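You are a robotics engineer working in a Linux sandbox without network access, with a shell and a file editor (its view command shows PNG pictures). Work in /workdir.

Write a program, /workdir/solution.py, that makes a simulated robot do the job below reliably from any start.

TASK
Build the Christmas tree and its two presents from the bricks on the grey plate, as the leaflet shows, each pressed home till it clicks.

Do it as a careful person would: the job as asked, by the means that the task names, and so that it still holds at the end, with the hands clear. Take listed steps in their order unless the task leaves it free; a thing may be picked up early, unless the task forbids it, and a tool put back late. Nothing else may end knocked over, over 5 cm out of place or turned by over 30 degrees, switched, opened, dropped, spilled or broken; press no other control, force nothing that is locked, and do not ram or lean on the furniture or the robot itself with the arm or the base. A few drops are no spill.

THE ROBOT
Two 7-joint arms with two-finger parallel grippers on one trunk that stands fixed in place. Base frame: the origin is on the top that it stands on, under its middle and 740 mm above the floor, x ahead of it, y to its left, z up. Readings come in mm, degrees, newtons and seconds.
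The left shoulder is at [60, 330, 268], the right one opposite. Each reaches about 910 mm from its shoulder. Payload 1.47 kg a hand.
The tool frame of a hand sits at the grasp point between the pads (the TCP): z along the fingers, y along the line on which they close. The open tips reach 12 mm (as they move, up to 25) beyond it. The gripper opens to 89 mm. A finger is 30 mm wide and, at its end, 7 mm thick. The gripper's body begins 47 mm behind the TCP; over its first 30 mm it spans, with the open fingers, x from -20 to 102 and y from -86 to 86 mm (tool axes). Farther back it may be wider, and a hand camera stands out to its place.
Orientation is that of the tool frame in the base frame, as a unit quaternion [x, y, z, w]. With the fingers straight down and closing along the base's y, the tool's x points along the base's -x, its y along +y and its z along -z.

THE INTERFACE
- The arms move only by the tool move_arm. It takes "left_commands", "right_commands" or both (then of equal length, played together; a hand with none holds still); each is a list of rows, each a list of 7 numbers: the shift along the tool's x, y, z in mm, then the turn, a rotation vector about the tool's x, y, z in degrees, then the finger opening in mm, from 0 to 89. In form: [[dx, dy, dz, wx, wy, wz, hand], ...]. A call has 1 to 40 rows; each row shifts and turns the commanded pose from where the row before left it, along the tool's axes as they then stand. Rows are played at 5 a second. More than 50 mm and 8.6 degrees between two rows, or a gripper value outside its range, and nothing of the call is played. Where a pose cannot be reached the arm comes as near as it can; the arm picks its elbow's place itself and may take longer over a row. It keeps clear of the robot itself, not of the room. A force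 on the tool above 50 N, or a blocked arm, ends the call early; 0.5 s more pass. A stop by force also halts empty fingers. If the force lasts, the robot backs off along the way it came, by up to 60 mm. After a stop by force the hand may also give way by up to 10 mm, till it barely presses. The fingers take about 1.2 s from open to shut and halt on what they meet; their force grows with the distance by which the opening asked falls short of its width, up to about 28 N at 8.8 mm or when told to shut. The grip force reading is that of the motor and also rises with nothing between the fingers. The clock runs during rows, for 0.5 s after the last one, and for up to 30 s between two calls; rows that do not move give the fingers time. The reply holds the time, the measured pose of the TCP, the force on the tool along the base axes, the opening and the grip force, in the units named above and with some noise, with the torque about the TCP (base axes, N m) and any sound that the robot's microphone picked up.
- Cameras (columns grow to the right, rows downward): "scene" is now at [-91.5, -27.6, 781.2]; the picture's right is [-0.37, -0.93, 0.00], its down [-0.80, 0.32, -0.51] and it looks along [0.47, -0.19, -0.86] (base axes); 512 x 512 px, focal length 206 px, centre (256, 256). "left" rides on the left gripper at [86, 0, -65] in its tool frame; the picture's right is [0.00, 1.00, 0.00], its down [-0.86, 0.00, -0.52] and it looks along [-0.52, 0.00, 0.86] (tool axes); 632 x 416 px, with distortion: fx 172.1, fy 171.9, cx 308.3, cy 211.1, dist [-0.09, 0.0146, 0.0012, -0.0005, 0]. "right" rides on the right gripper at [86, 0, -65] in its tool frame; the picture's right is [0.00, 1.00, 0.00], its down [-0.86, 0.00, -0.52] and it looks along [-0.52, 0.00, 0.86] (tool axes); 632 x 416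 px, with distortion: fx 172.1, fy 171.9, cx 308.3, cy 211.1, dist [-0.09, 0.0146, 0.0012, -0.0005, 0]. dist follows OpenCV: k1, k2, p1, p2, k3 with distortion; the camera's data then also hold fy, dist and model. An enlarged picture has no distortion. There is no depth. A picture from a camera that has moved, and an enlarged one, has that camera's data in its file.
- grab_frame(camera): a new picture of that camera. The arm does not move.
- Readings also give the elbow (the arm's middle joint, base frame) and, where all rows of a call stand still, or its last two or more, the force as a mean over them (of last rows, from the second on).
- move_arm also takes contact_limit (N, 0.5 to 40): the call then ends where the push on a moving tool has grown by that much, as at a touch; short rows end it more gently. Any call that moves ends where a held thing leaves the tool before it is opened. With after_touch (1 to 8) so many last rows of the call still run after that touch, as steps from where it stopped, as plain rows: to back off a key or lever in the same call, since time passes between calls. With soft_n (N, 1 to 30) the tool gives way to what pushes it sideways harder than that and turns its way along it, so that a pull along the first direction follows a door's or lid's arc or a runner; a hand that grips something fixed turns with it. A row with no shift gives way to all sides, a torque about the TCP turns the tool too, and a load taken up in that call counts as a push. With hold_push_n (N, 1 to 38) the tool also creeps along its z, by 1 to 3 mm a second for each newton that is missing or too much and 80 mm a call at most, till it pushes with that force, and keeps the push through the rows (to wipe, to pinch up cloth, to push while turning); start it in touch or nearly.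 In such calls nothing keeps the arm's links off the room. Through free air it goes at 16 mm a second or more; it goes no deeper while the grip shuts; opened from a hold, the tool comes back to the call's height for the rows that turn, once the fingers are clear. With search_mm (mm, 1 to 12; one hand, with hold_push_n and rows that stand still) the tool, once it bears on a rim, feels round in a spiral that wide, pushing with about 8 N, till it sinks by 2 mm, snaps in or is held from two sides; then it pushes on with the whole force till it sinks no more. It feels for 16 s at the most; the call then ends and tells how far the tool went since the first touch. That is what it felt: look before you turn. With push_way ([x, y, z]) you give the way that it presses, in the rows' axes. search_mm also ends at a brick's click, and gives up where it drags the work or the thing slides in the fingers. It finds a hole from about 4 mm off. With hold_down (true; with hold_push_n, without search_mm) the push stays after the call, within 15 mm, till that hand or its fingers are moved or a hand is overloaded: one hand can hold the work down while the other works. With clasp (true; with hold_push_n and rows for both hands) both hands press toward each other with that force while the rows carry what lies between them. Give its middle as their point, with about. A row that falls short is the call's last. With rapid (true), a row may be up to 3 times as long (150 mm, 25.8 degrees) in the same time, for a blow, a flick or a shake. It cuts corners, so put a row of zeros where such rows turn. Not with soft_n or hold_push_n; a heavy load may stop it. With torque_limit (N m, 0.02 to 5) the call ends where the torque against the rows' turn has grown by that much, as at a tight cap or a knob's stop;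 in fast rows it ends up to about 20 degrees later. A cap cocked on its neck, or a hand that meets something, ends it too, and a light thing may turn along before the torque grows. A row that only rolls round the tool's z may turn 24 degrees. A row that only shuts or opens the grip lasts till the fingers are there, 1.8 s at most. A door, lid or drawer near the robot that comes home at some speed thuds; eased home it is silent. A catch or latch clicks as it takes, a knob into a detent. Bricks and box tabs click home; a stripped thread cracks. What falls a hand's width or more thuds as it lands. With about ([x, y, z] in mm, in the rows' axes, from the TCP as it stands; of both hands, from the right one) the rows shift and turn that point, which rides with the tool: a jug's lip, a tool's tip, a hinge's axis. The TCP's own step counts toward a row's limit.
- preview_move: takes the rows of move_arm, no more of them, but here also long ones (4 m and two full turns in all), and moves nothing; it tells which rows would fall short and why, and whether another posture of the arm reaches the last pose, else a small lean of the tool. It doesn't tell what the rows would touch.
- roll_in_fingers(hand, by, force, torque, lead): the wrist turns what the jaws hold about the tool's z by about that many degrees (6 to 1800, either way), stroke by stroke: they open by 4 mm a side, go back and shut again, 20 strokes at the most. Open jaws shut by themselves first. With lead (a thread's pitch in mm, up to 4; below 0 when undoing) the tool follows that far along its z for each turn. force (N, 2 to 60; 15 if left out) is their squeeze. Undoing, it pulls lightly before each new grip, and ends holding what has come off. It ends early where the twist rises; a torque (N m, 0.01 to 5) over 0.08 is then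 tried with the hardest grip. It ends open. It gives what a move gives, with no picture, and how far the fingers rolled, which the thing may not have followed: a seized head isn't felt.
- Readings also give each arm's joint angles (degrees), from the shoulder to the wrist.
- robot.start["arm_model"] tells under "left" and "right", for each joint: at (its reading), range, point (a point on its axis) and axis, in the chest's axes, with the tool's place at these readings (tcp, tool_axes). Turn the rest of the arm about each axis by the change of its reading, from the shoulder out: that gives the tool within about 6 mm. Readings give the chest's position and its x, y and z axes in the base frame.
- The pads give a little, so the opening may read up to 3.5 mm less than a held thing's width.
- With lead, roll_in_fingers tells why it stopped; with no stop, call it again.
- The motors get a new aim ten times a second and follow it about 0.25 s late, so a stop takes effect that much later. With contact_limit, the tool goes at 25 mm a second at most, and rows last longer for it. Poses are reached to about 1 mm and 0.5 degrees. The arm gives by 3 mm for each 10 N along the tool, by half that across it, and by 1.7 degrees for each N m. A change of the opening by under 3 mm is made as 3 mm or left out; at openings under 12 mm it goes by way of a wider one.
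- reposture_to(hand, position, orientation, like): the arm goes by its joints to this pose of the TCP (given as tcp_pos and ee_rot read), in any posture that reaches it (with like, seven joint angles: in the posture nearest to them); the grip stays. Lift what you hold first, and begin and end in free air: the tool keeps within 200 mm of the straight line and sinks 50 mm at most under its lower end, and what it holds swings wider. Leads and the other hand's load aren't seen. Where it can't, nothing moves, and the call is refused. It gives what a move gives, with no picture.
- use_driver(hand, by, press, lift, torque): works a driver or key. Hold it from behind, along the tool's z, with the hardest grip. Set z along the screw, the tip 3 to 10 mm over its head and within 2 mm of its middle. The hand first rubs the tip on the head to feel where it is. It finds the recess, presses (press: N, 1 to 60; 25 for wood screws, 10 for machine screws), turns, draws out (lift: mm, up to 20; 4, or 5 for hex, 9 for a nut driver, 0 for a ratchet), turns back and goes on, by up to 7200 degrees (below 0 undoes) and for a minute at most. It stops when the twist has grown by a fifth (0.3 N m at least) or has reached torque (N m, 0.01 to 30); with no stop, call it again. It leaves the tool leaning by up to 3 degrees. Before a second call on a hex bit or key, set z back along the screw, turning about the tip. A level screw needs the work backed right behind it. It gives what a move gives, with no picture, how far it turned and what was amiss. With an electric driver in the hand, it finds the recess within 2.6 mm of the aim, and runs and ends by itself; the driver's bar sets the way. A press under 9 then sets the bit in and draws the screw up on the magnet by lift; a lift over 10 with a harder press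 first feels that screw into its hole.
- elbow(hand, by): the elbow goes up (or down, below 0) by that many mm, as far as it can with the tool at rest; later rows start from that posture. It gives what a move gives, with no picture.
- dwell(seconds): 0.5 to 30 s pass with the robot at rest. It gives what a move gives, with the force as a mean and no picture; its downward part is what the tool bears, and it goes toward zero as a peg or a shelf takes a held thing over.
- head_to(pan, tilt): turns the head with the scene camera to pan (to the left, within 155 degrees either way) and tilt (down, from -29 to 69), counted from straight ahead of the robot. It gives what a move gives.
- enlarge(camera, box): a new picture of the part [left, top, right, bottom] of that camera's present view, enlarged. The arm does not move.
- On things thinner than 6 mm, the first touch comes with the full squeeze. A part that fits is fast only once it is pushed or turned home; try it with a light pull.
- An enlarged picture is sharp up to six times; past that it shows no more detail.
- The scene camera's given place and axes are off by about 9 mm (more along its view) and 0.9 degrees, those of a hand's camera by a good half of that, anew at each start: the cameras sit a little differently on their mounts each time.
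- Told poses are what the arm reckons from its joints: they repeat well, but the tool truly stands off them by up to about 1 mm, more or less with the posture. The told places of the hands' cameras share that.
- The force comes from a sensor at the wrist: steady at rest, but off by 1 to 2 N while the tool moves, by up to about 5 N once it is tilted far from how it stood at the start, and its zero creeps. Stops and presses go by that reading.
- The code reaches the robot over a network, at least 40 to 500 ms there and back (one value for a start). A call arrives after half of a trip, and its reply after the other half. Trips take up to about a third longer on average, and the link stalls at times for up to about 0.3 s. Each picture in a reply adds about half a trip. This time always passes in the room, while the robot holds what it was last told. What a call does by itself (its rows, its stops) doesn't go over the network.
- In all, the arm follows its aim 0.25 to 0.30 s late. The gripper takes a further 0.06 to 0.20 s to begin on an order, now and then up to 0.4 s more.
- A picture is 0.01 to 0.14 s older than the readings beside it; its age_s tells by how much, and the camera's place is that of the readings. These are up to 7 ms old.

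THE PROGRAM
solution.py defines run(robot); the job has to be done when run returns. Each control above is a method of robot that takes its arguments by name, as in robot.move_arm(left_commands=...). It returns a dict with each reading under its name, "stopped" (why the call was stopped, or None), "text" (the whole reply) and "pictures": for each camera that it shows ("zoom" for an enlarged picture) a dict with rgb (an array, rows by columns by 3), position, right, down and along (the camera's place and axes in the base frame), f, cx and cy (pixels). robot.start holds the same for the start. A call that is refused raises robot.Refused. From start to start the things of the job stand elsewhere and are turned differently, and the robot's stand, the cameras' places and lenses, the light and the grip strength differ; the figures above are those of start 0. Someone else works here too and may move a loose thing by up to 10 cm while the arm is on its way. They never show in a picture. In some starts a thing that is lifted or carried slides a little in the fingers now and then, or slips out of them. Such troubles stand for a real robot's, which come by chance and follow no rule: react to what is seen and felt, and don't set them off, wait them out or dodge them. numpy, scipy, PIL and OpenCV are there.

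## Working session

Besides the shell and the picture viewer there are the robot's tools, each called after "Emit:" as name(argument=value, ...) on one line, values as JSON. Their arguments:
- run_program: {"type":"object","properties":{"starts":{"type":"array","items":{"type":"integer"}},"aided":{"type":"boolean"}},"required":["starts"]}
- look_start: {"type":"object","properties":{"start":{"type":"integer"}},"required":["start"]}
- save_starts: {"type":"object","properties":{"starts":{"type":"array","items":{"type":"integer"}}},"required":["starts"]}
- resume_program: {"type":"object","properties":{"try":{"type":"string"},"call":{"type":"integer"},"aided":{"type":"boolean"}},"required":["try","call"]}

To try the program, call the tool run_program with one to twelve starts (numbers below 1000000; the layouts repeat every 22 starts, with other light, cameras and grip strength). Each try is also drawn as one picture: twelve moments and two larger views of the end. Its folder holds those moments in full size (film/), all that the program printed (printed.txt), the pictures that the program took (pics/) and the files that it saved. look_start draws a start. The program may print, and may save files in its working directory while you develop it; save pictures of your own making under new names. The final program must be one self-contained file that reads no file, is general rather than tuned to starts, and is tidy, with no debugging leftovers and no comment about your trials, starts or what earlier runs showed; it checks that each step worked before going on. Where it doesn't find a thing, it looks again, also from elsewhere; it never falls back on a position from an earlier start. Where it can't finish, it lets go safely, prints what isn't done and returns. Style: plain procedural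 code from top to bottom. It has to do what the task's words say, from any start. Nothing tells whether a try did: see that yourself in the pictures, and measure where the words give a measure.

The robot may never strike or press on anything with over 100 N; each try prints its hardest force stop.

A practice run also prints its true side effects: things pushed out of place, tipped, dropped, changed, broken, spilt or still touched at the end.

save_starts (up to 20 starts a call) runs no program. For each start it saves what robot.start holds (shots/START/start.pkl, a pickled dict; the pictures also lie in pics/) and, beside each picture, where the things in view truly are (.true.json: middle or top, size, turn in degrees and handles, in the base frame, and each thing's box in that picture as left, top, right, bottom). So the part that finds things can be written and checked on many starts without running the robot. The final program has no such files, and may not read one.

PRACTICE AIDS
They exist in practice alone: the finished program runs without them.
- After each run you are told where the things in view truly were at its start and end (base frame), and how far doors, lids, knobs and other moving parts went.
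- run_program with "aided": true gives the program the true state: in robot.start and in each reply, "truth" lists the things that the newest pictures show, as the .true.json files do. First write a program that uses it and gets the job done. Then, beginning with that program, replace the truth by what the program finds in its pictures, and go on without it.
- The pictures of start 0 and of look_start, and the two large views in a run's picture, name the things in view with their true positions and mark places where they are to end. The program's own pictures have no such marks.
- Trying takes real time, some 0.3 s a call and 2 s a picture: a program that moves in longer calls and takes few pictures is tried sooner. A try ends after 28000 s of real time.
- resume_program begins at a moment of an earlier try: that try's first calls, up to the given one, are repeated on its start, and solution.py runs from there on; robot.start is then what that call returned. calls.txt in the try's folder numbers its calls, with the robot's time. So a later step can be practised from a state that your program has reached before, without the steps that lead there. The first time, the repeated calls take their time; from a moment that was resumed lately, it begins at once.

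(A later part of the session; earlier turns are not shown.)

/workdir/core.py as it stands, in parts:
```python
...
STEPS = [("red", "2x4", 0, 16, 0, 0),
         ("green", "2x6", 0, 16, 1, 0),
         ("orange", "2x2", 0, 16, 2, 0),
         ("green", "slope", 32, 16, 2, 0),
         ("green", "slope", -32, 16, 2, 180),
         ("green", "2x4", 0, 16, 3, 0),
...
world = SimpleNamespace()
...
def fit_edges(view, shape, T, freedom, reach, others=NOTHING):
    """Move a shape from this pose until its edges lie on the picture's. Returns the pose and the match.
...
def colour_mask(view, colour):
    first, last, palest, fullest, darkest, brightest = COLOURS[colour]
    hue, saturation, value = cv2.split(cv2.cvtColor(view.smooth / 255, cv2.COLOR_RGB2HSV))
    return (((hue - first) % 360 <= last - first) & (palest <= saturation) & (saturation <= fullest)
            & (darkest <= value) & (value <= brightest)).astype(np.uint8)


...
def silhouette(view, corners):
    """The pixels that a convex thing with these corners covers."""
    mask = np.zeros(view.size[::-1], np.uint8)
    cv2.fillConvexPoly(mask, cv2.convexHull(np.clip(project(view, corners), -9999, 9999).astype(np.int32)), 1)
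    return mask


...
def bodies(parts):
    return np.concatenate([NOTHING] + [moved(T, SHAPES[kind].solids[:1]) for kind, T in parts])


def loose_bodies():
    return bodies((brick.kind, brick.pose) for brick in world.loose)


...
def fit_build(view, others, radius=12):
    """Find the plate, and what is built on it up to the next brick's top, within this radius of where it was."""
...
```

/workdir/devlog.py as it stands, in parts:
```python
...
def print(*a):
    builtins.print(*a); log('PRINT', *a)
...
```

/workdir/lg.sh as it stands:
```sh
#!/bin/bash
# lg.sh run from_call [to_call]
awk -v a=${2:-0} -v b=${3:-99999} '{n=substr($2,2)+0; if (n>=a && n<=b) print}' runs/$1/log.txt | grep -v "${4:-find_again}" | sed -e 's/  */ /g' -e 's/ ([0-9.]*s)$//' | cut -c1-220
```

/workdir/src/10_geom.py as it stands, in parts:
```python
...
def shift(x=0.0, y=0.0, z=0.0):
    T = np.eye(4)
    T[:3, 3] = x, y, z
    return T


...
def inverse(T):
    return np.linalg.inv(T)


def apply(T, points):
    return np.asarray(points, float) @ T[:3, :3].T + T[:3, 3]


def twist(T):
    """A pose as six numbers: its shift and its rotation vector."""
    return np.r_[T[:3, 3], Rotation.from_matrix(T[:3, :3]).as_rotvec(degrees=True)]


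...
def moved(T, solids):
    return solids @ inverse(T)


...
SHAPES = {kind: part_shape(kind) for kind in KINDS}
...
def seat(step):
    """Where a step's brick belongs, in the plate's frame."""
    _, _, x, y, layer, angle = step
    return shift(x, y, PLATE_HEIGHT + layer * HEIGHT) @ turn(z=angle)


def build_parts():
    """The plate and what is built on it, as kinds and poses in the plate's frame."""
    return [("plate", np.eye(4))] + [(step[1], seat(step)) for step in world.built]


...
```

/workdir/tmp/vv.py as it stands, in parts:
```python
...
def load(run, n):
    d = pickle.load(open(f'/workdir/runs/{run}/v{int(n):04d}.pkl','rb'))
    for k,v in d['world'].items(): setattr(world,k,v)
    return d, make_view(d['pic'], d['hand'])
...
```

```bash
cd /workdir && ./lg.sh 033_start105 310 400 'find_again|identify|search_build'; ./lg.sh 025_start33 160 200 'find_again|identify|search_build' | head -30; ./lg.sh 023_start1 45 85 'find_again|identify|search_build'
```

```text
 508.7 #310 sight off [ 0.13 -0.54 151.04 0.05 -0.05 -0.06] m [0.87, 0.92] grip [-2.85 0.06 33.52 0.1 0.36 -0.25] plate [ 481.1 -204. 10.9 -0.3 0.1]
 516.2 #312 sight off [-0.61 -0.36 7.3 0.23 -0.22 -0.18] m [0.85, 0.89] grip [-2.84 0. 33.52 0.14 0.37 -0.16] plate [ 481.1 -204.8 10.3 -0.3 0.2]
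 520.8 #314 touch_down True [ -0.39 0.45 2.61 -0.12 0.16 -90.02]
 523.4 #316 move_arm {'hold_push_n': 14.399999999999999} stopped: None heard: click {} [[0.6, 0.3, 11.7]]
 527.1 #317 press 24 click True grip force 20.6
 527.1 #318 sight off [-0.71 -0.04 -0.72 -0.03 0.08 -0.22] m [0.84, 0.88] grip [-2.92 -0.05 33.46 0.13 0.33 0.04] plate [ 480.4 -204.9 10.2 -0.5 0.1]
 527.1 #318 press_held True
 530.9 #321 search_build [ 480.7 -204.8 10.4 -0.4 0.1] 0.84
 530.9 #321 locate_build [ 480.7 -204.8 10.4 -0.4 0.1] 0.84
 530.9 #321 height_over_seat 0.5837513267478218 [0.83, 0.83]
 530.9 #321 build_step DONE ('red', '2x2')
 530.9 #321 plan_pick lim 1 right blue 2x2 [ 675.3 -373.9 -0.1 14.1 0.7] grip [ -3. 0. 32.65 0. 0. -90. ] gap 47 cost 1.0 q [-4. 37. -0. 88. -1. 56. 72.]
 535.6 #324 plan_pick lim 1 right blue 2x2 [ 676.1 -372.8 -0.1 14.1 0.6] grip [ -3. 0. 32.65 -0. 0. -90. ] gap 47 cost 1.0 q [-4. 37. 0. 87. 1. 56. 71.]
 543.1 #329 look_at_held [ -3.35 0.03 33.44 -0.39 0.4 -90.06] 0.89 gap 31.7
 546.3 #331 search_build [ 479.8 -205. 10.3 -0.3 0.3] 0.88
 546.3 #331 locate_build [ 479.8 -205. 10.3 -0.3 0.3] 0.88
 546.3 #332 sight off [ -0.44 0.63 150.42 -0.37 -0.26 0.38] m [0.85, 0.9] grip [ -3.55 0.05 33.67 -0.53 0.56 -90.23] plate [ 479.7 -205. 10.2 -0.3 0.3]
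 549.4 #334 sight off [ -0.41 -0.48 150.38 -0.14 0.17 -0.18] m [0.85, 0.9] grip [ -3.49 0.03 33.62 -0.51 0.53 -90.2 ] plate [ 480.2 -205. 10.2 -0.3 0.2]
 557.7 #336 sight off [ 0.52 -0.35 8.06 -0.19 0.22 -0.3 ] m [0.86, 0.87] grip [ -3.37 0.06 33.52 -0.51 0.53 -90.1 ] plate [ 480.5 -204.8 10.4 -0.2 0.2]
 562.0 #338 touch_down True [ 0.5 -0.46 3.37 -0.02 0.22 0.19]
 573.7 #343 press 24 click False grip force 21.0
 573.7 #344 sight off [ 1.33 -0.03 3.73 -0.25 0.49 0.15] m [0.86, 0.84] grip [ -3.5 0.19 28.19 -0.94 -0.1 -90.1 ] plate [ 480.1 -205. 10.2 -0.2 0.3]
 575.7 #346 sight off [ 1.38 0.04 6.68 -0.27 0.5 0.2 ] m [0.86, 0.86] grip [ -3.53 0.17 28.18 -0.95 -0.07 -90.15] plate [ 480.4 -205. 10. -0.2 0.3]
 577.6 #348 sight off [ 0.53 -0.43 6.91 -0.09 -0.16 0.08] m [0.83, 0.86] grip [ -3.44 0.18 28.12 -1. -0.02 -90.04] plate [ 480.3 -204.7 10. -0.2 0.3]
 582.2 #350 touch_down True [ 0.38 0.11 2.9 -0.17 -0.24 0.08]
 592.5 #355 reposture_to {} stopped: None heard: click, pop {} []
 593.8 #355 press 24 click False grip force 21.0
 593.8 #356 sight off [-0. 0.51 -0.24 -0.26 -0.81 0.05] m [0.86, 0.86] grip [ -3.45 0.2 28.09 -0.89 -0.12 -90.06] plate [ 480.7 -205.2 10.3 -0.2 0.2]
 593.8 #356 press_held False
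 597.5 #359 search_build [ 480.3 -204.9 10.2 -0.1 0.2] 0.84
 597.5 #359 locate_build [ 480.3 -204.9 10.2 -0.1 0.2] 0.84
 597.5 #359 height_over_seat 0.6269251588758153 [0.85, 0.84]
 597.5 #359 build_step DONE ('blue', '2x2')
 221.4 #160 locate_build [ 482.1 -204.6 10.1 -0.6 0.2] 0.8
 221.4 #161 sight off [-0.84 0.17 20.15 0.16 0.03 0.16] m [0.84, 0.83] grip [ 9.65 0.09 34.31 0.13 -0.31 -0.27] plate [ 481.8 -204.7 9.9 -0.6 0.2]
 223.6 #163 sight off [-0.25 0.26 7.6 0.27 0. 0.14] m [0.84, 0.86] grip [ 9.68 0.06 34.27 0.17 -0.3 -0.24] plate [ 482. -204.7 9.7 -0.6 0.2]
 227.4 #165 touch_down True [-0.34 -0.05 3.1 0.27 0. 0.14]
 237.9 #170 press 28 click False grip force 27.8
 237.9 #171 sight off [-0.32 -0.23 -0.05 0.14 -0.13 0.11] m [0.85, 0.85] grip [ 9.53 0.06 34.25 0.19 -0.44 -0.21] plate [ 482.1 -204.6 9.6 -0.7 0.2]
 237.9 #171 press_held False
 240.9 #174 locate_build [ 482. -204.7 10.3 -0.7 0.1] 0.83
 240.9 #174 height_over_seat 0.22457702129494078 [0.82, 0.82]
 240.9 #174 build_step DONE ('green', '2x4')
 240.9 #174 plan_pick right green slope [ 612.1 -131.7 9.1 -177.6 0.2] grip [ 0. 0. 32.65 0. -0. 180. ] gap 47 cost 0.0 q [20. 30. 0. 97. 0. 53. 17.]
 244.4 #177 plan_pick right green slope [ 612.6 -130.6 9.3 -178. 0.4] grip [ -0. 0. 32.65 0. -0. 180. ] gap 47 cost 0.0 q [20. 30. 0. 97. 0. 53. 17.]
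 251.5 #182 look_at_held [ 0.3 0.06 32.93 -0.33 -0.04 -179.98] 0.92 gap 31.7
 257.5 #185 locate_build [ 482.7 -204.5 10.4 -0.6 0.3] 0.81
 257.5 #186 sight off [ 0.18 0.53 20.95 -0.18 0.27 -0.04] m [0.81, 0.85] grip [ 0.48 0.11 32.67 0.22 0.03 179.94] plate [ 482.7 -204.5 10. -0.6 0.4]
 259.7 #188 sight off [ 0.24 0.54 7.72 0.15 -0.25 -0.21] m [0.79, 0.89] grip [ 0.53 0.11 32.65 -0.24 -0.04 -179.91] plate [ 482.5 -204.5 9.8 -0.7 0.5]
 263.5 #190 touch_down True [ 0.25 -0.08 3.32 0.15 -0.13 -0.09]
 265.9 #192 move_arm {'hold_push_n': 14.399999999999999} stopped: None heard: click, click {} [[-0.6, -0.3, 13.7]]
 269.2 #193 press 24 click True grip force 27.9
 269.2 #194 sight off [ 0.07 -0.1 0.03 -0.04 0.06 -0.04] m [0.77, 0.87] grip [ 0.61 0.1 32.57 0.3 0.04 179.98] plate [ 482.5 -204.2 9.7 -0.7 0.3]
 269.2 #194 press_held True
 272.3 #197 locate_build [ 482.6 -204.3 9.8 -0.7 0.3] 0.84
 272.3 #197 height_over_seat 0.09864676266742528 [0.81, 0.58]
 272.3 #197 build_step DONE ('green', 'slope')
 272.3 #197 plan_pick right green slope [330.7 -63. 7.9 17.3 0.9] grip [ 3. 0. 32.65 0. 0. -180. ] gap 47 cost 1.0 q [ 44. -4. 0. 145. 1. 39. -155.]
 89.0 #45 sight off [ 0.59 1.27 22.27 -0.1 0.35 0.21] m [0.83, 0.85] grip [ -3.42 -0.02 38.81 23.03 0.39 178.49] plate [ 483.8 -208.9 9.4 0.5 0. ]
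 91.3 #47 sight off [-0.43 0.25 6.35 -0.22 0.48 0.19] m [0.84, 0.85] grip [ -3.11 -0.07 38.64 23.26 0.21 178.46] plate [ 483.8 -208.8 9.7 0.5 0. ]
 95.0 #49 touch_down True [ -0.02 -0.36 3.3 -0.35 -0.21 -179.88]
 105.6 #54 press 28 click False grip force 27.9
 105.6 #55 sight off [ 0.67 -0.02 0.25 -0.08 -0.97 -0.04] m [0.85, 0.87] grip [ -3.23 -0.09 38.62 24.02 0.09 178.38] plate [ 484.2 -209. 9.5 0.7 0. ]
 105.6 #55 press_held False
 108.7 #58 locate_build [ 484.2 -209.1 9.8 0.7 0. ] 0.84
 108.7 #58 height_over_seat 0.871390112168935 [0.82, 0.82]
 108.7 #58 build_step DONE ('red', '2x4')
 108.7 #58 plan_pick right green 2x6 [ 692.4 -367.4 6.2 159. 10.4] grip [ -0. -0. 32.65 0. 0. -180. ] gap 47 cost 0.0 q [-9. 41. 0. 80. 11. 61. 7.]
 112.1 #61 plan_pick right green 2x6 [ 690.9 -367.9 5.8 158.4 10.8] grip [ -0. -0. 32.65 0. 0. -180. ] gap 47 cost 0.0 q [-9. 41. 0. 80. 12. 62. 7.]
 118.8 #66 look_at_held [ 0.15 0.13 32.97 -0.06 -1.46 -179.99] 0.84 gap 31.7
 121.2 #68 locate_build [ 484.5 -209.1 10.2 0.7 0.1] 0.84
 121.2 #69 sight off [ 0.28 0.31 19.7 -0.17 0.08 0.05] m [0.84, 0.87] grip [ 0.12 0.11 33.02 0.01 1.44 179.99] plate [ 484.2 -209. 10.1 0.8 0.1]
 123.4 #71 sight off [-0.12 0.14 7.14 -0.2 0.04 0.02] m [0.84, 0.84] grip [ 0.09 0.12 33.06 0.02 -1.41 -179.98] plate [ 484.2 -209.1 9.5 0.8 0.1]
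 127.0 #73 touch_down True [ 0.23 -0.04 3.74 -0.07 -0.31 179.9 ]
 131.8 #76 move_arm {'hold_push_n': 23.8} stopped: None heard: click, click {} [[0.3, 0.5, 22.6]]
 135.3 #77 press 28 click True grip force 27.9
 135.3 #78 sight off [ 0.29 -0.02 -0.24 -0.16 -0.14 -0.03] m [0.84, 0.86] grip [ 0.21 0.07 32.89 -0.03 -1.26 -179.96] plate [ 484.5 -209.2 9.5 0.7 0.1]
 135.3 #78 press_held True
 138.4 #81 locate_build [ 484.8 -209.4 10. 0.7 0. ] 0.83
 138.4 #81 height_over_seat -0.19199688014259672 [0.76, 0.76]
 138.4 #81 build_step DONE ('green', '2x6')
 138.4 #81 plan_pick right orange 2x2 [332. -94.8 11.4 56.5 0.9] grip [ 0. 0. 32.65 0. -0. -0. ] gap 47 cost 0.0 q [ 40. -9. 0. 150. 1. 39. -17.]
 142.3 #84 plan_pick right orange 2x2 [332.7 -91.9 10.9 56.3 1. ] grip [-0. -0. 32.65 -0. 0. -0. ] gap 47 cost 0.0 q [ 42. -8. -0. 149. -1. 40. -13.]
```

```bash
cd /workdir && ls runs/033_start105 | grep -v '^v' ; sed -n '60,68p;348,358p' runs/033_start105/calls.txt | cut -c1-400
```

```text
calls.txt
film
film.png
log.txt
pics
printed.txt
solution.py
60 105.0 s move_arm
61 107.3 s move_arm
62 109.9 s move_arm
63 112.5 s move_arm
64 115.1 s move_arm
65 116.4 s reposture_to
66 116.8 s enlarge
67 118.8 s move_arm
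68 120.2 s move_arm
348 578.1 s enlarge
349 579.5 s move_arm
350 582.2 s move_arm
351 584.8 s move_arm
352 587.4 s move_arm
353 589.9 s move_arm
354 592.5 s move_arm
355 593.8 s reposture_to
356 594.2 s enlarge
357 596.1 s move_arm
358 597.5 s move_arm
```

```bash
cd /workdir && for f in runs/02[5-9]*/log.txt runs/03*/log.txt; do echo "$f $(grep -o 'heard: [^{]*' $f | grep -o 'click' | wc -l) $(grep -o 'heard: [^{]*' $f | grep -o 'pop' | wc -l) $(grep -c DONE $f)"; done | awk '{print $2,$3,$4}' | sort | uniq -c; cat runs/0[23]*/log.txt | grep -o 'heard: [^{]*' | sort | uniq -c; grep -c "enlarge" runs/033_start105/calls.txt; cat src/40_see.py | head -80
```

```text
      8 0 0 0
      1 10 0 10
     23 12 0 12
      1 12 1 12
      1 8 0 8
     12 heard: None 
    479 heard: click 
      3 heard: click, click 
      1 heard: click, pop 
      1 heard: click, pop, click 
     13 heard: thud 
118
# ---------------------------------------------------------------- pictures and edge fits

def told_pose(picture):
    T = shift(*picture["position"])
    T[:3, :3] = Rotation.from_matrix(np.c_[picture["right"], picture["down"], picture["along"]]).as_matrix()
    return T


def hand_solids(gap):
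    """The fingers and the gripper's body as they hide things from the hand's camera."""
    y, z = gap / 2, tip_reach(gap)
    pad = box(-15.3, 15.3, y - 0.9, y + 2, z - 42, z + 0.5)
    finger = np.r_[box(-17, 17, y + 0.5, y + 8, z - 42, z + 0.5), box(-9, 9, y + 0.5, y + 16, z - 42, z - 8)]
    link = np.r_[box(-13, 13, y, y + 26, z - 45, z - 35), box(-13, 13, 10, 85, -62, -60)]
    parts = [part * [1, side, 1] for part in (pad, finger, link) for side in (1, -1)]
    return np.concatenate([solid(part) for part in parts + [box(-38, 38, -56, 56, -150, -44)]])


def make_view(picture, camera):
    """A picture with its camera's corrected pose, its colour gradients and what the hand hides in it."""
    smooth = cv2.GaussianBlur(picture["rgb"].astype(np.float32), (0, 0), 0.9)
    gx, gy = (cv2.Sobel(smooth, cv2.CV_32F, dx, 1 - dx, scale=1 / 8) for dx in (1, 0))
    level = (cv2.GaussianBlur(smooth.max(2), (0, 0), 3) + 40) / 170
    tensor = np.dstack([(gx * gx).sum(2), (gx * gy).sum(2), (gy * gy).sum(2)]) / level[..., None] ** 2
    tool, told, hiding = None, told_pose(picture), NOTHING
    if camera in HANDS:
        tool = tool_pose(camera)
        told, hiding = tool @ world.mount[camera], moved(tool, hand_solids(world.state[camera + "_finger_gap"]))
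    return SimpleNamespace(smooth=smooth, tensor=tensor, f=picture["f"], tool=tool, hiding=hiding,
                           centre=np.array([picture["cx"], picture["cy"]]) - 0.5, size=np.array(smooth.shape[1::-1]),
                           told=told, pose=told @ world.correction[camera])


def look(hand, points):
    """An enlarged view from a hand's camera that takes in these points."""
    lens = world.lenses[hand]
    size = np.array(lens["rgb"].shape[1::-1])
    p = apply(inverse(tool_pose(hand) @ world.mount[hand] @ world.correction[hand]), points)
    p = np.c_[np.clip(p[:, :2] / np.maximum(p[:, 2:], 10), -2.5, 2.5), np.ones(len(p))]
    matrix = np.array([[lens["f"], 0, lens["cx"]], [0, lens["fy"], lens["cy"]], [0, 0, 1]])
    pixels = cv2.projectPoints(p, np.zeros(3), np.zeros(3), matrix, np.array(lens["dist"]))[0][:, 0]
    low, high = np.clip([pixels.min(0), pixels.max(0)], 0, size)
    half = size * np.clip(((high - low) / size).max(), 1 / 6, 1) / 2
    centre = np.clip((low + high) / 2, half, size - half)
    reply = world.robot.enlarge(camera=hand, box=[round(v) for v in (*(centre - half), *(centre + half))])
    return make_view(reply["pictures"]["zoom"], hand)


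def around(place, radius, height=25):
    """Points that mark out the room around a place."""
    return np.r_[circle(radius, -height / 2, 8), circle(radius, height / 2, 8)] + place


def project(view, points):
    p = apply(inverse(view.pose), points)
    return view.f * p[..., :2] / np.maximum(p[..., 2:], 1) + view.centre


def on_level(view, pixels, z):
    """The points at this height that these pixels show."""
    rays = np.insert((np.asarray(pixels) - view.centre) / view.f, 2, 1, axis=-1) @ view.pose[:3, :3].T
    return view.pose[:3, 3] + rays * (z - view.pose[2, 3]) / np.minimum(rays[..., 2:], -1e-3)


def pixels_per_mm(view, T):
    return view.f / max((inverse(view.pose) @ T)[2, 3], 30)


def in_picture(view, pixels, margin=3):
    return ((pixels > margin) & (pixels < view.size - 1 - margin)).all(-1)


def hidden(points, eye, solids):
    """Which points the solids hide from the eye."""
    planes = solids.reshape(-1, 4).astype(np.float32)
    here = (points.astype(np.float32) @ planes[:, :3].T + planes[:, 3] + 0.2).reshape(len(points), len(solids), 10)
    there = (planes[:, :3] @ eye + planes[:, 3] + 0.2).astype(np.float32).reshape(-1, 10)
    crossing = here / (here - there + 1e-6)
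    enter = np.where(here > 0, np.where(there < 0, crossing, 2), 0).max(2)
    leave = np.where((here <= 0) & (there > 0), crossing, 1).min(2)
```

```bash
cd /workdir && grep -c "height_over_seat" runs/03*/log.txt | awk -F: '{s+=$2} END {print s}'; grep -A1 "height_over_seat None" runs/03*/log.txt | sed -e 's/  */ /g' | cut -c1-130; grep -h "height_over_seat [-0-9]" runs/03*/log.txt | awk '{print $4}' | python3 -c "
import sys,numpy as np
a=np.array([float(x) for x in sys.stdin]); print(len(a),np.percentile(a,[0,5,50,90,95,99,100]))"
```

```text
212
runs/031_start3/log.txt: 280.0 #186 height_over_seat None [0.85, 0.81] (0.0s)
runs/031_start3/log.txt- 280.0 #186 build_step DONE ('green', 'slope') (2.3s)
--
runs/033_start102/log.txt: 268.0 #167 height_over_seat None [0.8, 0.79] (0.0s)
runs/033_start102/log.txt- 268.0 #167 build_step DONE ('green', 'slope') (1.6s)
--
runs/033_start105/log.txt: 223.7 #138 height_over_seat None [0.83, 0.81] (0.0s)
runs/033_start105/log.txt- 223.7 #138 build_step DONE ('green', 'slope') (1.6s)
--
runs/033_start107/log.txt: 222.6 #154 height_over_seat None [0.81, 0.8] (0.0s)
runs/033_start107/log.txt- 222.6 #154 build_step DONE ('green', 'slope') (1.8s)
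208 [-0.88796661 -0.25332373  0.08873662  0.60357636  0.79875969  1.12474711
  1.94903089]
```

```bash
cd /workdir && sed -n 80,160p src/40_see.py; cat src/42_search.py; cat tmp/vv.py; cat tmp/c5.py
```

```text
    leave = np.where((here <= 0) & (there > 0), crossing, 1).min(2)
    return (enter < leave).any(1)


def seen_edges(view, shape, T, others=NOTHING, most=1200):
    """The shape's edge points and directions that the camera can see with the shape at this pose."""
    pick = np.linspace(0, len(shape.points) - 1, min(most, len(shape.points))).astype(int)
    pick = pick[in_picture(view, project(view, apply(T, shape.points[pick])))]
    solids = np.r_[shape.solids, view.hiding @ T, others @ T]
    pick = pick[~hidden(shape.points[pick], apply(inverse(T), view.pose[:3, 3]), solids)]
    return shape.points[pick], shape.ways[pick]


def edge_normals(view, T, points, ways):
    pixels = project(view, apply(T, points))
    along = project(view, apply(T, points + 0.1 * ways)) - pixels
    return pixels, along[:, ::-1] * [1, -1] / (np.linalg.norm(along, axis=1)[:, None] + 1e-9)


def edge_strength(tensor, nx, ny):
    """How strongly the colour changes across a line with this normal, less the change along it."""
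    across = tensor[..., 0] * nx ** 2 + 2 * tensor[..., 1] * nx * ny + tensor[..., 2] * ny ** 2
    return np.sqrt(np.maximum(across - 3 * (tensor[..., 0] + tensor[..., 2] - across), 0))


def nearest_edges(view, pixels, normals, reach):
    """For each pixel: how far along its normal the likeliest edge lies, and how clear that is (0 to 1)."""
    steps = np.arange(-int(reach) - 2, int(reach) + 3)
    samples = (pixels[:, None] + normals[:, None] * steps[:, None]).astype(np.float32)
    tensor = cv2.remap(view.tensor, samples[..., 0], samples[..., 1], cv2.INTER_LINEAR)
    strength = edge_strength(tensor, normals[:, :1], normals[:, 1:])
    before, here, after = strength[:, :-2], strength[:, 1:-1], strength[:, 2:]
    offset = steps[1:-1] + 0.5 * (after - before) / np.maximum(2 * here - before - after, 1e-3)
    clear = here ** 2 / (here ** 2 + 3.0 ** 2) * ((here >= before) & (here > after))
    best = np.argmax(clear * here ** 0.3 * np.exp(-np.minimum((offset / reach) ** 2, 30)), axis=1)
    rows = np.arange(len(best))
    return np.clip(offset[rows, best], -reach - 2, reach + 2), clear[rows, best]


def fit_edges(view, shape, T, freedom, reach, others=NOTHING):
    """Move a shape from this pose until its edges lie on the picture's. Returns the pose and the match.

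    freedom tells how far it may be off along and about its own axes; reach, how far to look for edges.
    """
    start, scale = T, pixels_per_mm(view, T)
    stiffness = np.diag(1 / np.square(freedom))
    for round_, radius in enumerate(np.geomspace(max(reach * scale, 2), 1.5, 10)):
        if round_ % 4 == 0:
            points, ways = seen_edges(view, shape, T, others)
            if len(points) < 20:
                return T, 0.0
        pixels, normals = edge_normals(view, T, points, ways)
        offset, clear = nearest_edges(view, pixels, normals, radius)
        in_camera = inverse(view.pose) @ T
        p = apply(in_camera, points)
        pull = np.c_[normals, -(normals * p[:, :2]).sum(1) / p[:, 2]] * view.f / p[:, 2:] @ in_camera[:3, :3]
        J = np.c_[pull, np.radians(np.cross(points, pull))]
        drift, step = twist(inverse(start) @ T), np.zeros(6)
        for _ in range(3):
            weight = clear / (1 + ((offset - J @ step) / (0.5 * radius)) ** 2) / radius ** 2
            step = np.linalg.solve(J.T * weight @ J + stiffness, J.T @ (weight * offset) - stiffness @ drift)
        T = T @ untwist(step)
    return T, edge_match(view, T, points, ways)


def edge_match(view, T, points, ways):
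    """The share of these edge points that lie on an edge of the picture."""
    tolerance = max(1.2, 0.3 * pixels_per_mm(view, T))
    offset, clear = nearest_edges(view, *edge_normals(view, T, points, ways), tolerance)
    return float(np.mean(clear * np.exp(-0.5 * (offset / tolerance) ** 2)))


# ---------------------------------------------------------------- searching a picture

def colour_mask(view, colour):
    first, last, palest, fullest, darkest, brightest = COLOURS[colour]
    hue, saturation, value = cv2.split(cv2.cvtColor(view.smooth / 255, cv2.COLOR_RGB2HSV))
    return (((hue - first) % 360 <= last - first) & (palest <= saturation) & (saturation <= fullest)
            & (darkest <= value) & (value <= brightest)).astype(np.uint8)


def disc(radius):
    return cv2.getStructuringElement(cv2.MORPH_ELLIPSE, (2 * max(1, round(radius)) + 1,) * 2)


def silhouette(view, corners):
    """The pixels that a convex thing with these corners covers."""
    mask = np.zeros(view.size[::-1], np.uint8)
    cv2.fillConvexPoly(mask, cv2.convexHull(np.clip(project(view, corners), -9999, 9999).astype(np.int32)), 1)
    return mask


def evidence(view, spread):
    """For eight directions: how clearly an edge of that direction passes within spread pixels of each pixel."""
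    maps = []
    for angle in np.arange(8) * np.pi / 8:
        strength = edge_strength(view.tensor, float(np.cos(angle)), float(np.sin(angle))) ** 2
        maps.append(cv2.GaussianBlur(cv2.dilate(strength / (strength + 5.0 ** 2), disc(spread)), (0, 0), spread / 2))
    return np.stack(maps)


def search(view, shape, poses, offsets, maps, mask):
    """For each pose, the offset at which the shape best matches the edges and the mask. Best first."""
    def lookup(points):
        pixels = project(view, apply(T, points) + offsets[:, None])
        x, y = np.clip(pixels + 0.5, 0, view.size - 1).astype(int).transpose(2, 0, 1)
        return y, x

    found = []
    for T in poses:
        points, ways = seen_edges(view, shape, T, most=150)
        if len(points) < 20:
            continue
        normals = edge_normals(view, T, points, ways)[1]
        sector = np.round(np.arctan2(normals[:, 1], normals[:, 0]) * 8 / np.pi).astype(int) % 8
        inner = 0.8 * points[::3] + 0.2 * points.mean(0)
        scores = maps[(sector, *lookup(points))].mean(1) + 0.5 * mask[lookup(inner)].mean(1)
        found.append((scores.max(), shift(*offsets[scores.argmax()]) @ T))
    return sorted(found, key=lambda item: -item[0])


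def grid(half_x, half_y, step):
    x, y = (np.arange(-(half // step), half // step + 1) * step for half in (half_x, half_y))
    return np.array(list(itertools.product(x, y, [0])), float)


def best_fit(view, shape, found, freedom, reach, others=NOTHING):
    """The best of the edge fits from the search's first few poses."""
    if not found:
        return None, 0.0
    fits = [fit_edges(view, shape, T, freedom, reach, others) for _, T in found[:5]]
    fits.append(fit_edges(view, shape, max(fits, key=lambda fit: fit[1])[0], freedom, reach, others))
    return max(fits, key=lambda fit: fit[1])


import sys, pickle, numpy as np, cv2
sys.path.insert(0,'/workdir')
import core
from core import *
def load(run, n):
    d = pickle.load(open(f'/workdir/runs/{run}/v{int(n):04d}.pkl','rb'))
    for k,v in d['world'].items(): setattr(world,k,v)
    return d, make_view(d['pic'], d['hand'])
def draw(img, view, shape, T, col, others=NOTHING, s=1):
    p,_ = seen_edges(view, shape, T, others, most=3000)
    for x,y in (project(view, apply(T,p))+0.5)*s-0.5: cv2.circle(img,(int(round(x)),int(round(y))),0,col,-1)
def mont(ims, cols, name='/workdir/tmp/a.png'):
    h=max(i.shape[0] for i in ims); w=max(i.shape[1] for i in ims)
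    rows=(len(ims)+cols-1)//cols
    M=np.zeros((h*rows,w*cols,3),np.uint8)
    for k,i in enumerate(ims): M[k//cols*h:k//cols*h+i.shape[0],k%cols*w:k%cols*w+i.shape[1]]=i
    cv2.imwrite(name,M)
if __name__=='__main__':
    ims=[]; over = '-o' in sys.argv
    args=[a for a in sys.argv[1:] if a!='-o']
    run=None
    for a in args:
        if '_' in a: run=a; continue
        d,view=load(run,a)
        img=d['pic']['rgb'][...,::-1].copy()
        if over:
            h=world.held.get(d['hand'])
            o=NOTHING
            if h:
                draw(img,view,SHAPES[h.kind],view.tool@h.grip,(255,255,0)); o=moved(view.tool@h.grip,SHAPES[h.kind].solids)
            draw(img,view,build_shape(),world.plate,(255,0,255),o)
            for b in world.loose: draw(img,view,SHAPES[b.kind],b.pose,(255,255,255),o)
        cv2.putText(img,f'{run} {a}',(5,15),0,0.5,(0,255,255),1)
        ims.append(img)
    mont(ims, 2 if len(ims)<=6 else 3)
import sys,glob; sys.path.insert(0,'/workdir/tmp')
from vv import *
np.set_printoptions(precision=1, suppress=True, linewidth=220)
run=sys.argv[1]; last=None
for f in sorted(glob.glob(f'runs/{run}/v*.pkl')):
    d=pickle.load(open(f,'rb'))
    for t in d['truth'] or []:
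        if sys.argv[2] in t['name'] and (t['centre'],t['yaw'])!=last:
            last=(t['centre'],t['yaw']); print(f[-8:-4],last,t['tilt'])
```

```bash
cd /workdir && cat > tmp/h1.py <<'E'
import sys; sys.path.insert(0,'/workdir/tmp')
from vv import *
np.set_printoptions(precision=2, suppress=True, linewidth=220)
for run,n in (('031_start3',186),('033_start102',167),('033_start105',138),('033_start107',154)):
    d,view=load(run,n)
    step=STEPS[len(world.built)]
    fit_build(view, np.r_[moved(world.plate @ seat(step) @ shift(z=1), SHAPES[step[1]].solids), loose_bodies()], 20)
    colour, shape, T = step[0], SHAPES[step[1]], world.plate @ seat(step)
    others = np.r_[bodies((kind, world.plate @ at) for kind, at in build_parts()), loose_bodies()]
    for z in (0,3):
        seen,match=fit_edges(view, shape, T @ shift(z=z), (0.3, 0.3, 2, 2, 2, 1), 1.2, others)
        cov=silhouette(view, apply(seen, shape.corners)) > 0
        print(run,z,twist(inverse(T)@seen),round(match,2),colour_mask(view,colour)[cov].mean().round(2),colour_mask(view,'glare')[cov].mean().round(2))
E
OMP_NUM_THREADS=1 python3 tmp/h1.py; python3 tmp/vv.py 031_start3 186 033_start102 167 033_start105 138 033_start107 154
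```

```text
031_start3 0 [-0.21 -0.01 -0.56 -0.12 -0.82 -0.07] 0.85 0.26 0.16
031_start3 3 [-0.09  0.02  0.53 -0.27  1.18  0.14] 0.81 0.25 0.16
033_start102 0 [-0.13  0.01 -0.33 -0.39 -0.81  0.09] 0.8 0.26 0.05
033_start102 3 [-0.17  0.01  0.37 -0.41  0.95  0.11] 0.79 0.25 0.05
033_start105 0 [-0.15 -0.03 -0.5  -0.05 -0.82 -0.19] 0.83 0.26 0.0
033_start105 3 [-0.14 -0.04  0.47 -0.1   1.3  -0.1 ] 0.81 0.25 0.0
033_start107 0 [ 0.03  0.12  0.   -0.1   0.25 -0.02] 0.81 0.29 0.16
033_start107 3 [-0.03  0.11  0.11 -0.11  0.25  0.  ] 0.8 0.29 0.16
```

View /workdir/tmp/a.png

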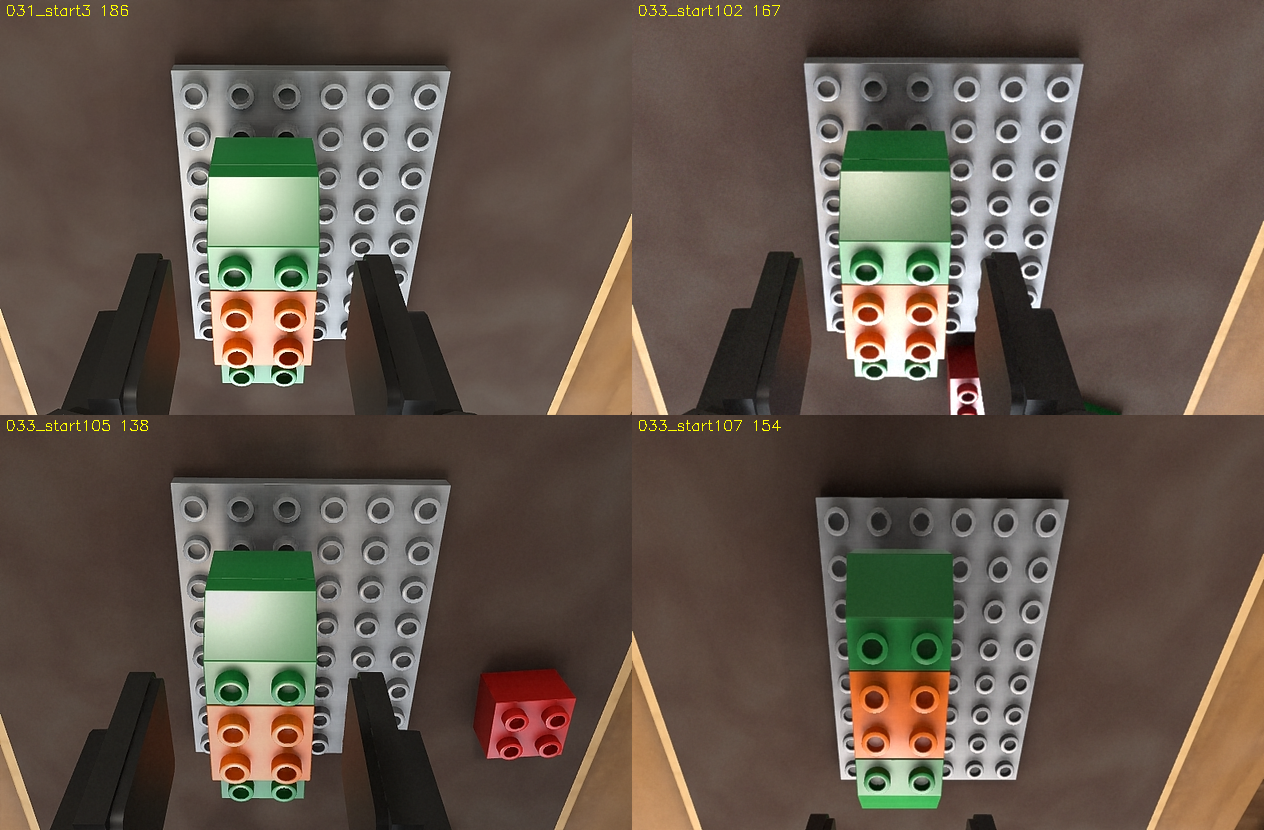

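```bash
cd /workdir && grep -n "world.state = \|world.robot\.\|world.state, " src/*.py; cat src/50_bricks.py src/55_survey.py; cat tmp/ed.py
```

```text
src/30_move.py:16:    world.state = world.robot.move_arm(**{hand + "_commands": commands}, **options)
src/30_move.py:43:    world.state = world.robot.reposture_to(hand=hand, position=T[:3, 3].tolist(), like=joints.tolist(),
src/40_see.py:45:    reply = world.robot.enlarge(camera=hand, box=[round(v) for v in (*(centre - half), *(centre + half))])
src/55_survey.py:7:            world.state = world.robot.head_to(pan=head[0], tilt=head[1])
src/55_survey.py:8:        view = make_view(world.robot.grab_frame(camera="scene")["pictures"]["scene"], "scene")
src/80_run.py:54:    except (Trouble, world.robot.Refused) as trouble:
src/80_run.py:72:    world.robot, world.state, world.lenses = robot, robot.start, robot.start["pictures"]
# ---------------------------------------------------------------- finding the bricks

def middle(T):
    """The middle of a brick at this pose."""
    return apply(T, [0, 0, HEIGHT / 2])


def inside_board(points):
    """How far points lie inside the board's ends and its sides."""
    return BOARD[:2] - np.abs(apply(inverse(world.board), points)[..., :2])


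def known_parts():
    return [(kind, world.plate @ T) for kind, T in build_parts()] + [(b.kind, b.pose) for b in world.loose]


def bodies(parts):
    return np.concatenate([NOTHING] + [moved(T, SHAPES[kind].solids[:1]) for kind, T in parts])


def loose_bodies():
    return bodies((brick.kind, brick.pose) for brick in world.loose)


def blobs(view, colour):
    """Patches of this colour near the board that no known brick explains, as masks and places. Largest first."""
    scale = pixels_per_mm(view, shift(*on_level(view, view.size / 2, 20)))
    explained = silhouette(view, apply(world.leaflet, CARD))
    for kind, T in known_parts():
        if kind != "plate":
            explained |= silhouette(view, apply(T, SHAPES[kind].corners))
    mask = colour_mask(view, colour) > cv2.dilate(explained, disc(2 * scale))
    mask = cv2.morphologyEx(mask.astype(np.uint8), cv2.MORPH_OPEN, disc(0.7 * scale))
    mask = cv2.morphologyEx(mask, cv2.MORPH_CLOSE, disc(3 * scale))
    found = []
    for contour in cv2.findContours(mask, cv2.RETR_EXTERNAL, cv2.CHAIN_APPROX_SIMPLE)[0]:
        corners = on_level(view, cv2.convexHull(contour)[:, 0], 20)
        place = (corners.min(0) + corners.max(0)) / 2
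        area = cv2.contourArea(corners[:, :2].astype(np.float32))
        if 250 < area < 30000 and inside_board(place).min() > -250:
            found.append(SimpleNamespace(mask=silhouette(view, corners), place=place, area=area, colour=colour,
                                         whole=in_picture(view, contour[:, 0]).all()))
    return sorted(found, key=lambda blob: -blob.area)


def supports(view, place, askew):
    """What a brick that is seen at this place may lie on: a height, and how it leans there."""
    inside = inside_board(place)
    levels = [BOARD[2]] * int(inside.min() > -15) + [0] * int(inside.min() < 0)
    for kind, T in known_parts():
        top = apply(T, SHAPES[kind].corners)[:, 2].max()
        over = apply(inverse(T), on_level(view, project(view, place), top + 12))
        if (np.abs(over[:2]) < SHAPES[kind].half + 6).all():
            levels.append(top)
    if askew:
        return [(levels[0], turn(*axis)) for axis in circle(22, 0, 6)]
    options = [(level, np.eye(4)) for level in levels]
    for axis in np.flatnonzero((inside < 18) & (inside.min() > -60)):
        outward = world.board[:3, axis] * np.sign(apply(inverse(world.board), place)[axis])
        options += [(0, turn(*np.cross(angle * UP, outward))) for angle in (12, 22, 33)]
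    return options


def set_down(kind, T, level):
    """The pose T, moved up or down until the part's lowest corner is at this level."""
    return shift(z=level - apply(T, SHAPES[kind].corners)[:, 2].min()) @ T


def identify(view, blob, lies, askew):
    """The brick that best explains a blob, with its match. lies is the slice of LIES to try."""
    scale = pixels_per_mm(view, shift(*blob.place))
    maps, mask = evidence(view, 1.6 * scale), blob.mask | colour_mask(view, "glare")
    near = cv2.distanceTransform(1 - blob.mask, cv2.DIST_L2, 3) < (14 if blob.area < 1500 else 1) * scale
    beds = []
    for level, lean in supports(view, blob.place, askew):
        place, offsets = on_level(view, project(view, blob.place), level + 12), grid(70, 70, 2.4)
        x, y = np.clip(project(view, place + offsets), 0, view.size - 1).astype(int).T
        beds.append((shift(*place) @ lean, level, offsets[near[y, x]]))
    kinds = {kind for colour, kind, *_ in STEPS[len(world.built):]
             if colour == blob.colour and SHAPES[kind].half.prod() < max(0.7 * blob.area, 300)}
    best = SimpleNamespace(match=0, worth=0)
    for kind, (lie, symmetry) in [(kind, lie) for kind in sorted(kinds) for lie in LIES[kind][lies]]:
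        shape, found = SHAPES[kind], []
        for bed, level, offsets in beds:
            poses = [set_down(kind, bed @ turn(z=angle) @ lie @ shift(z=-HEIGHT / 2), level)
                     for angle in np.arange(0, symmetry, 5 if shape.half[0] > 20 else 7.5)]
            found += search(view, shape, poses, offsets, maps, mask)
        found.sort(key=lambda item: -item[0])
        T, match = best_fit(view, shape, found, (4, 4, 3, 4, 4, 6), 2.5, bodies(known_parts()))
        if match:
            covered = silhouette(view, apply(T, shape.corners))
            worth = (match + 0.3 * covered[blob.mask > 0].mean() + 0.3 * mask[covered > 0].mean()
                     + 0.08 * ((blob.colour, kind) in missing_bricks()))
            if worth > best.worth:
                best = SimpleNamespace(colour=blob.colour, kind=kind, pose=T, match=match, worth=worth)
    return best


def belongs(brick, step):
    return (brick.colour, brick.kind) == step[:2]


def missing_bricks():
    """The colours and kinds that are still needed but whose places are not known."""
    return Counter(step[:2] for step in STEPS[len(world.built):]) - Counter((b.colour, b.kind) for b in world.loose)


def forget(brick):
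    world.loose = [loose for loose in world.loose if loose is not brick]


def in_full_view(view, brick):
    corners = apply(brick.pose, SHAPES[brick.kind].corners)
    others = bodies(part for part in known_parts() if part[1] is not brick.pose)
    return (in_picture(view, project(view, corners), 8).all()
            and hidden(corners, view.pose[:3, 3], np.r_[view.hiding, others]).mean() < 0.25)


def update_bricks(view):
    """Follow the loose bricks that this view should show in full, or forget them, and note any new ones."""
    for brick in [brick for brick in world.loose if in_full_view(view, brick)]:
        forget(brick)
        others = bodies(known_parts())
        brick.pose, match = fit_edges(view, SHAPES[brick.kind], brick.pose, (4, 4, 2, 4, 4, 4), 3, others)
        if match > 0.76:
            world.loose.append(brick)
    for colour in BRICK_COLOURS:
        tried = []
        while any(colour == missing for missing, _ in missing_bricks()) or not tried:
            blob = next((blob for blob in blobs(view, colour) if blob.whole
                         and all(np.linalg.norm(blob.place - place) > 5 for place in tried)), None)
            if blob is None:
                break
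            tried.append(blob.place)
            brick = identify(view, blob, slice(1), False)
            for lies, askew, enough in ((slice(1, None), False, 0.8), (slice(None), True, 0.76)):
                if brick.match < enough:
                    brick = max(brick, identify(view, blob, lies, askew), key=lambda b: b.worth)
            if brick.match > 0.55:
                world.loose.append(brick)


# ---------------------------------------------------------------- finding the board, the leaflet and the plate

def find_board_and_leaflet():
    """Find both roughly with the head's camera, turning the head until they are in view."""
    for head in (None, (0, 55), (-25, 55), (25, 55)):
        if head:
            world.state = world.robot.head_to(pan=head[0], tilt=head[1])
        view = make_view(world.robot.grab_frame(camera="scene")["pictures"]["scene"], "scene")
        maps, freedom = evidence(view, 2), (30, 30, 10, 1, 1, 5)
        poses = [shift(500) @ shift(*p) @ turn(z=angle) for p in grid(160, 320, 160) for angle in range(0, 180, 3)]
        found = search(view, SHAPES["board"], poses, grid(80, 80, 13), maps, colour_mask(view, "mat"))
        board, match = best_fit(view, SHAPES["board"], found, freedom, 15)
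        if match < 0.65:
            continue
        poses = [levelled(board, 0) @ turn(z=side) @ shift(0, 330) @ shift(*p) @ turn(z=angle)
                 for side in (0, 180) for p in grid(240, 0, 120) for angle in range(-45, 46, 3)]
        found = search(view, SHAPES["leaflet"], poses, grid(100, 100, 10), maps, colour_mask(view, "card"))
        leaflet, match = best_fit(view, SHAPES["leaflet"], found, freedom, 12)
        if match > 0.55:
            world.board, world.leaflet = levelled(board, 0), levelled(leaflet, 0)
            if (inverse(world.board) @ world.leaflet)[1, 3] < 0:  # the board's y shall point to the leaflet
                world.board = world.board @ turn(z=180)
            return
    raise Trouble("the board and the leaflet were not found")


def find_again(view, name, T, colour):
    """The level pose of the board or the leaflet near where it was, or that pose if it can't be made out."""
    poses = [T @ turn(z=angle) for angle in np.arange(-12, 13, 1.5)]
    maps = evidence(view, 4 * pixels_per_mm(view, T))
    found = search(view, SHAPES[name], poses, grid(110, 110, 5), maps, colour_mask(view, colour))
    seen, match = best_fit(view, SHAPES[name], found, (20, 20, 6, 0.7, 0.7, 3), 8)
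    return levelled(seen, 0) if match > 0.5 else T


def search_build(view, T, radius, angles, others=NOTHING, ceiling=np.inf):
    """Search for the plate, with what is built on it, within this radius of a pose and at these turns from it."""
    shape = build_shape(ceiling)
    maps = evidence(view, 1.8 * pixels_per_mm(view, T))
    mask = np.max([colour_mask(view, colour) for colour in {"grey"} | {step[0] for step in world.built}], axis=0)
    found = search(view, shape, [T @ turn(z=angle) for angle in angles], grid(radius, radius, 2.7), maps, mask)
    return best_fit(view, shape, found, (8, 8, 10, 2, 2, 4), 3.5, others)


def front_first(plate):
    """The bare plate looks the same from both sides. Choose the front from which every brick has the board under it."""
    def support(T):
        return min(30, inside_board(np.array([apply(T, seat(step)[:3, 3]) for step in STEPS])).min())

    return max((plate, plate @ turn(z=180)), key=lambda T: support(T) + 0.01 * T[:3, 1] @ world.board[:3, 1])


def find_plate(hand, view):
    """Look closely at where the plate should be, and then at the palest patches of the board in this view."""
    places = apply(world.board, grid(BOARD[0] - 40, BOARD[1] - 40, 8) + BOARD[2] * UP)
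    pixels = project(view, places[:, None] + np.r_[circle(20, 8, 8), circle(42, 8, 16)])
    x, y = np.clip(pixels, 0, view.size - 1).astype(int).transpose(2, 0, 1)
    paleness = np.maximum(2 * view.smooth.min(2) - view.smooth.max(2), 0)[y, x].mean(1)
    place = np.r_[world.plate[:2, 3], BOARD[2]]
    for _ in range(5):
        T, match = search_build(look(hand, around(place + 50 * UP, 130, 110)), shift(*place), 65,
                                range(0, 360 if world.built else 180, 3))
        if match > 0.6:
            return T if world.built else front_first(T)
        paleness[np.linalg.norm(places - place, axis=1) < 40] = -1
        place = places[paleness.argmax()]
    raise Trouble("the plate was not found")


def solve_mount(sights, plate):
    """The camera's correction and the plate's pose that best explain several sights of the plate.

    A sight is the camera's told pose and the plate's pose as seen from it.
    """
    marks = rectangle(60, 44, 8)

    def misses(v):
        correction, T = untwist(v[:6]), plate @ untwist(v[6:])
        lying = np.arctan((apply(T, marks)[:, 2] - 8 - BOARD[2]) / 3) * 3  # the plate most likely lies on the board
        seen = [apply(inverse(told @ correction) @ T, marks) - apply(pose, marks) for told, pose in sights]
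        return np.r_[v[:3] / 12, v[3:6] / 1.2, lying, np.ravel(seen) / 0.5]

    v = least_squares(misses, np.zeros(12)).x
    return untwist(v[:6]), plate @ untwist(v[6:])


def calibrate(hand):
    """Work out how a hand's camera sits on its mount from views of the plate from several sides."""
    top = apply(world.plate, build_shape().corners)[:, 2].max()
    tools = np.array([shift(*world.plate[:2, 3], top) @ turn(z=angle) @ FINGERS_DOWN @ turn(y=pitch) @ shift(z=-back)
                      for back in (120, 200) for pitch in (15, 0, 30, 45) for angle in range(0, 360, 15)])
    joints, fine = reachable(hand, [tools], hand_spheres(89), 25)
    sights, left_to_try = [], list(np.flatnonzero(fine))
    while left_to_try and len(sights) < 4:
        goal = min(left_to_try, key=lambda i: 10 * (i // 24) + abs(joints[i, 6] - (100, 0, -100, 50)[len(sights)]))
        left_to_try.remove(goal)
        travel(hand, joints[goal])
        view = look(hand, apply(world.plate, build_shape().corners * [1.25, 1.3, 1]))
        T, match = search_build(view, world.plate, 22, (-4, -2, 0, 2, 4))
        if match > 0.6:
            sights.append((view.told, inverse(view.pose) @ T))
            world.correction[hand], world.plate = solve_mount(sights, T)
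        elif len(left_to_try) < fine.sum() - 6:
            break
    if len(sights) < 3:
        raise Trouble(f"the {hand} camera did not get enough views of the plate")
    world.calibrated.add(hand)


def overlook(along, across):
    """Take the nearer hand high over this place on the board, with its camera facing the leaflet."""
    over = world.board @ shift(along, across, 300) @ turn(z=-90) @ FINGERS_DOWN
    for hand in sorted(HANDS, key=lambda h: (h not in world.calibrated, np.linalg.norm(SHOULDERS[h] - over[:3, 3]))):
        park(other(hand))
        joints, fine = reachable(hand, [over], hand_spheres(89), 20)
        if fine[0] and not world.held[hand]:
            set_gap(hand, 89)
            travel(hand, joints[0])
            return hand
    return None


def survey():
    """Find everything afresh from above, from more places as long as something is missing."""
    world.loose, plate_found = [], False
    for along, across in ((0, -50), (-180, -50), (180, -50), (0, -150), (-90, 30), (90, 30), (0, -50)):
        try:
            hand = overlook(along, across)
            if hand is None:
                continue
            view = look(hand, apply(world.board, rectangle(380, 200, 0)))
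            world.board = find_again(view, "board", world.board, "mat")
            world.leaflet = find_again(look(hand, apply(world.leaflet, CARD * 1.15)), "leaflet", world.leaflet, "card")
            if not plate_found:
                world.plate, plate_found = find_plate(hand, view), True
            if hand not in world.calibrated:
                calibrate(hand)
                return survey()
        except Trouble as trouble:
            print(f"While looking around: {trouble}.")
            continue
        for end in (-1, 1):
            view = look(hand, apply(world.board @ shift(end * 250), rectangle(300, 260, 10)))
            for colour in BRICK_COLOURS:
                for blob in blobs(view, colour):
                    if any(np.linalg.norm(blob.place - still.place) < 20 for still in blobs(view, colour)):
                        update_bricks(look(hand, around(blob.place, 70)))
        if not missing_bricks():
            return
    if not plate_found:
        raise Trouble("the plate was not found")


def sub(path, old, new, count=1):
    path='/workdir/'+path
    s=open(path).read()
    assert old in s, (path, old)
    open(path,'w').write(s.replace(old,new,count))
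def between(path, a, b, new):
    path='/workdir/'+path
    s=open(path).read()
    i=s.index(a); j=s.index(b,i+1) if b else len(s)
    open(path,'w').write(s[:i]+new+s[j:])
```

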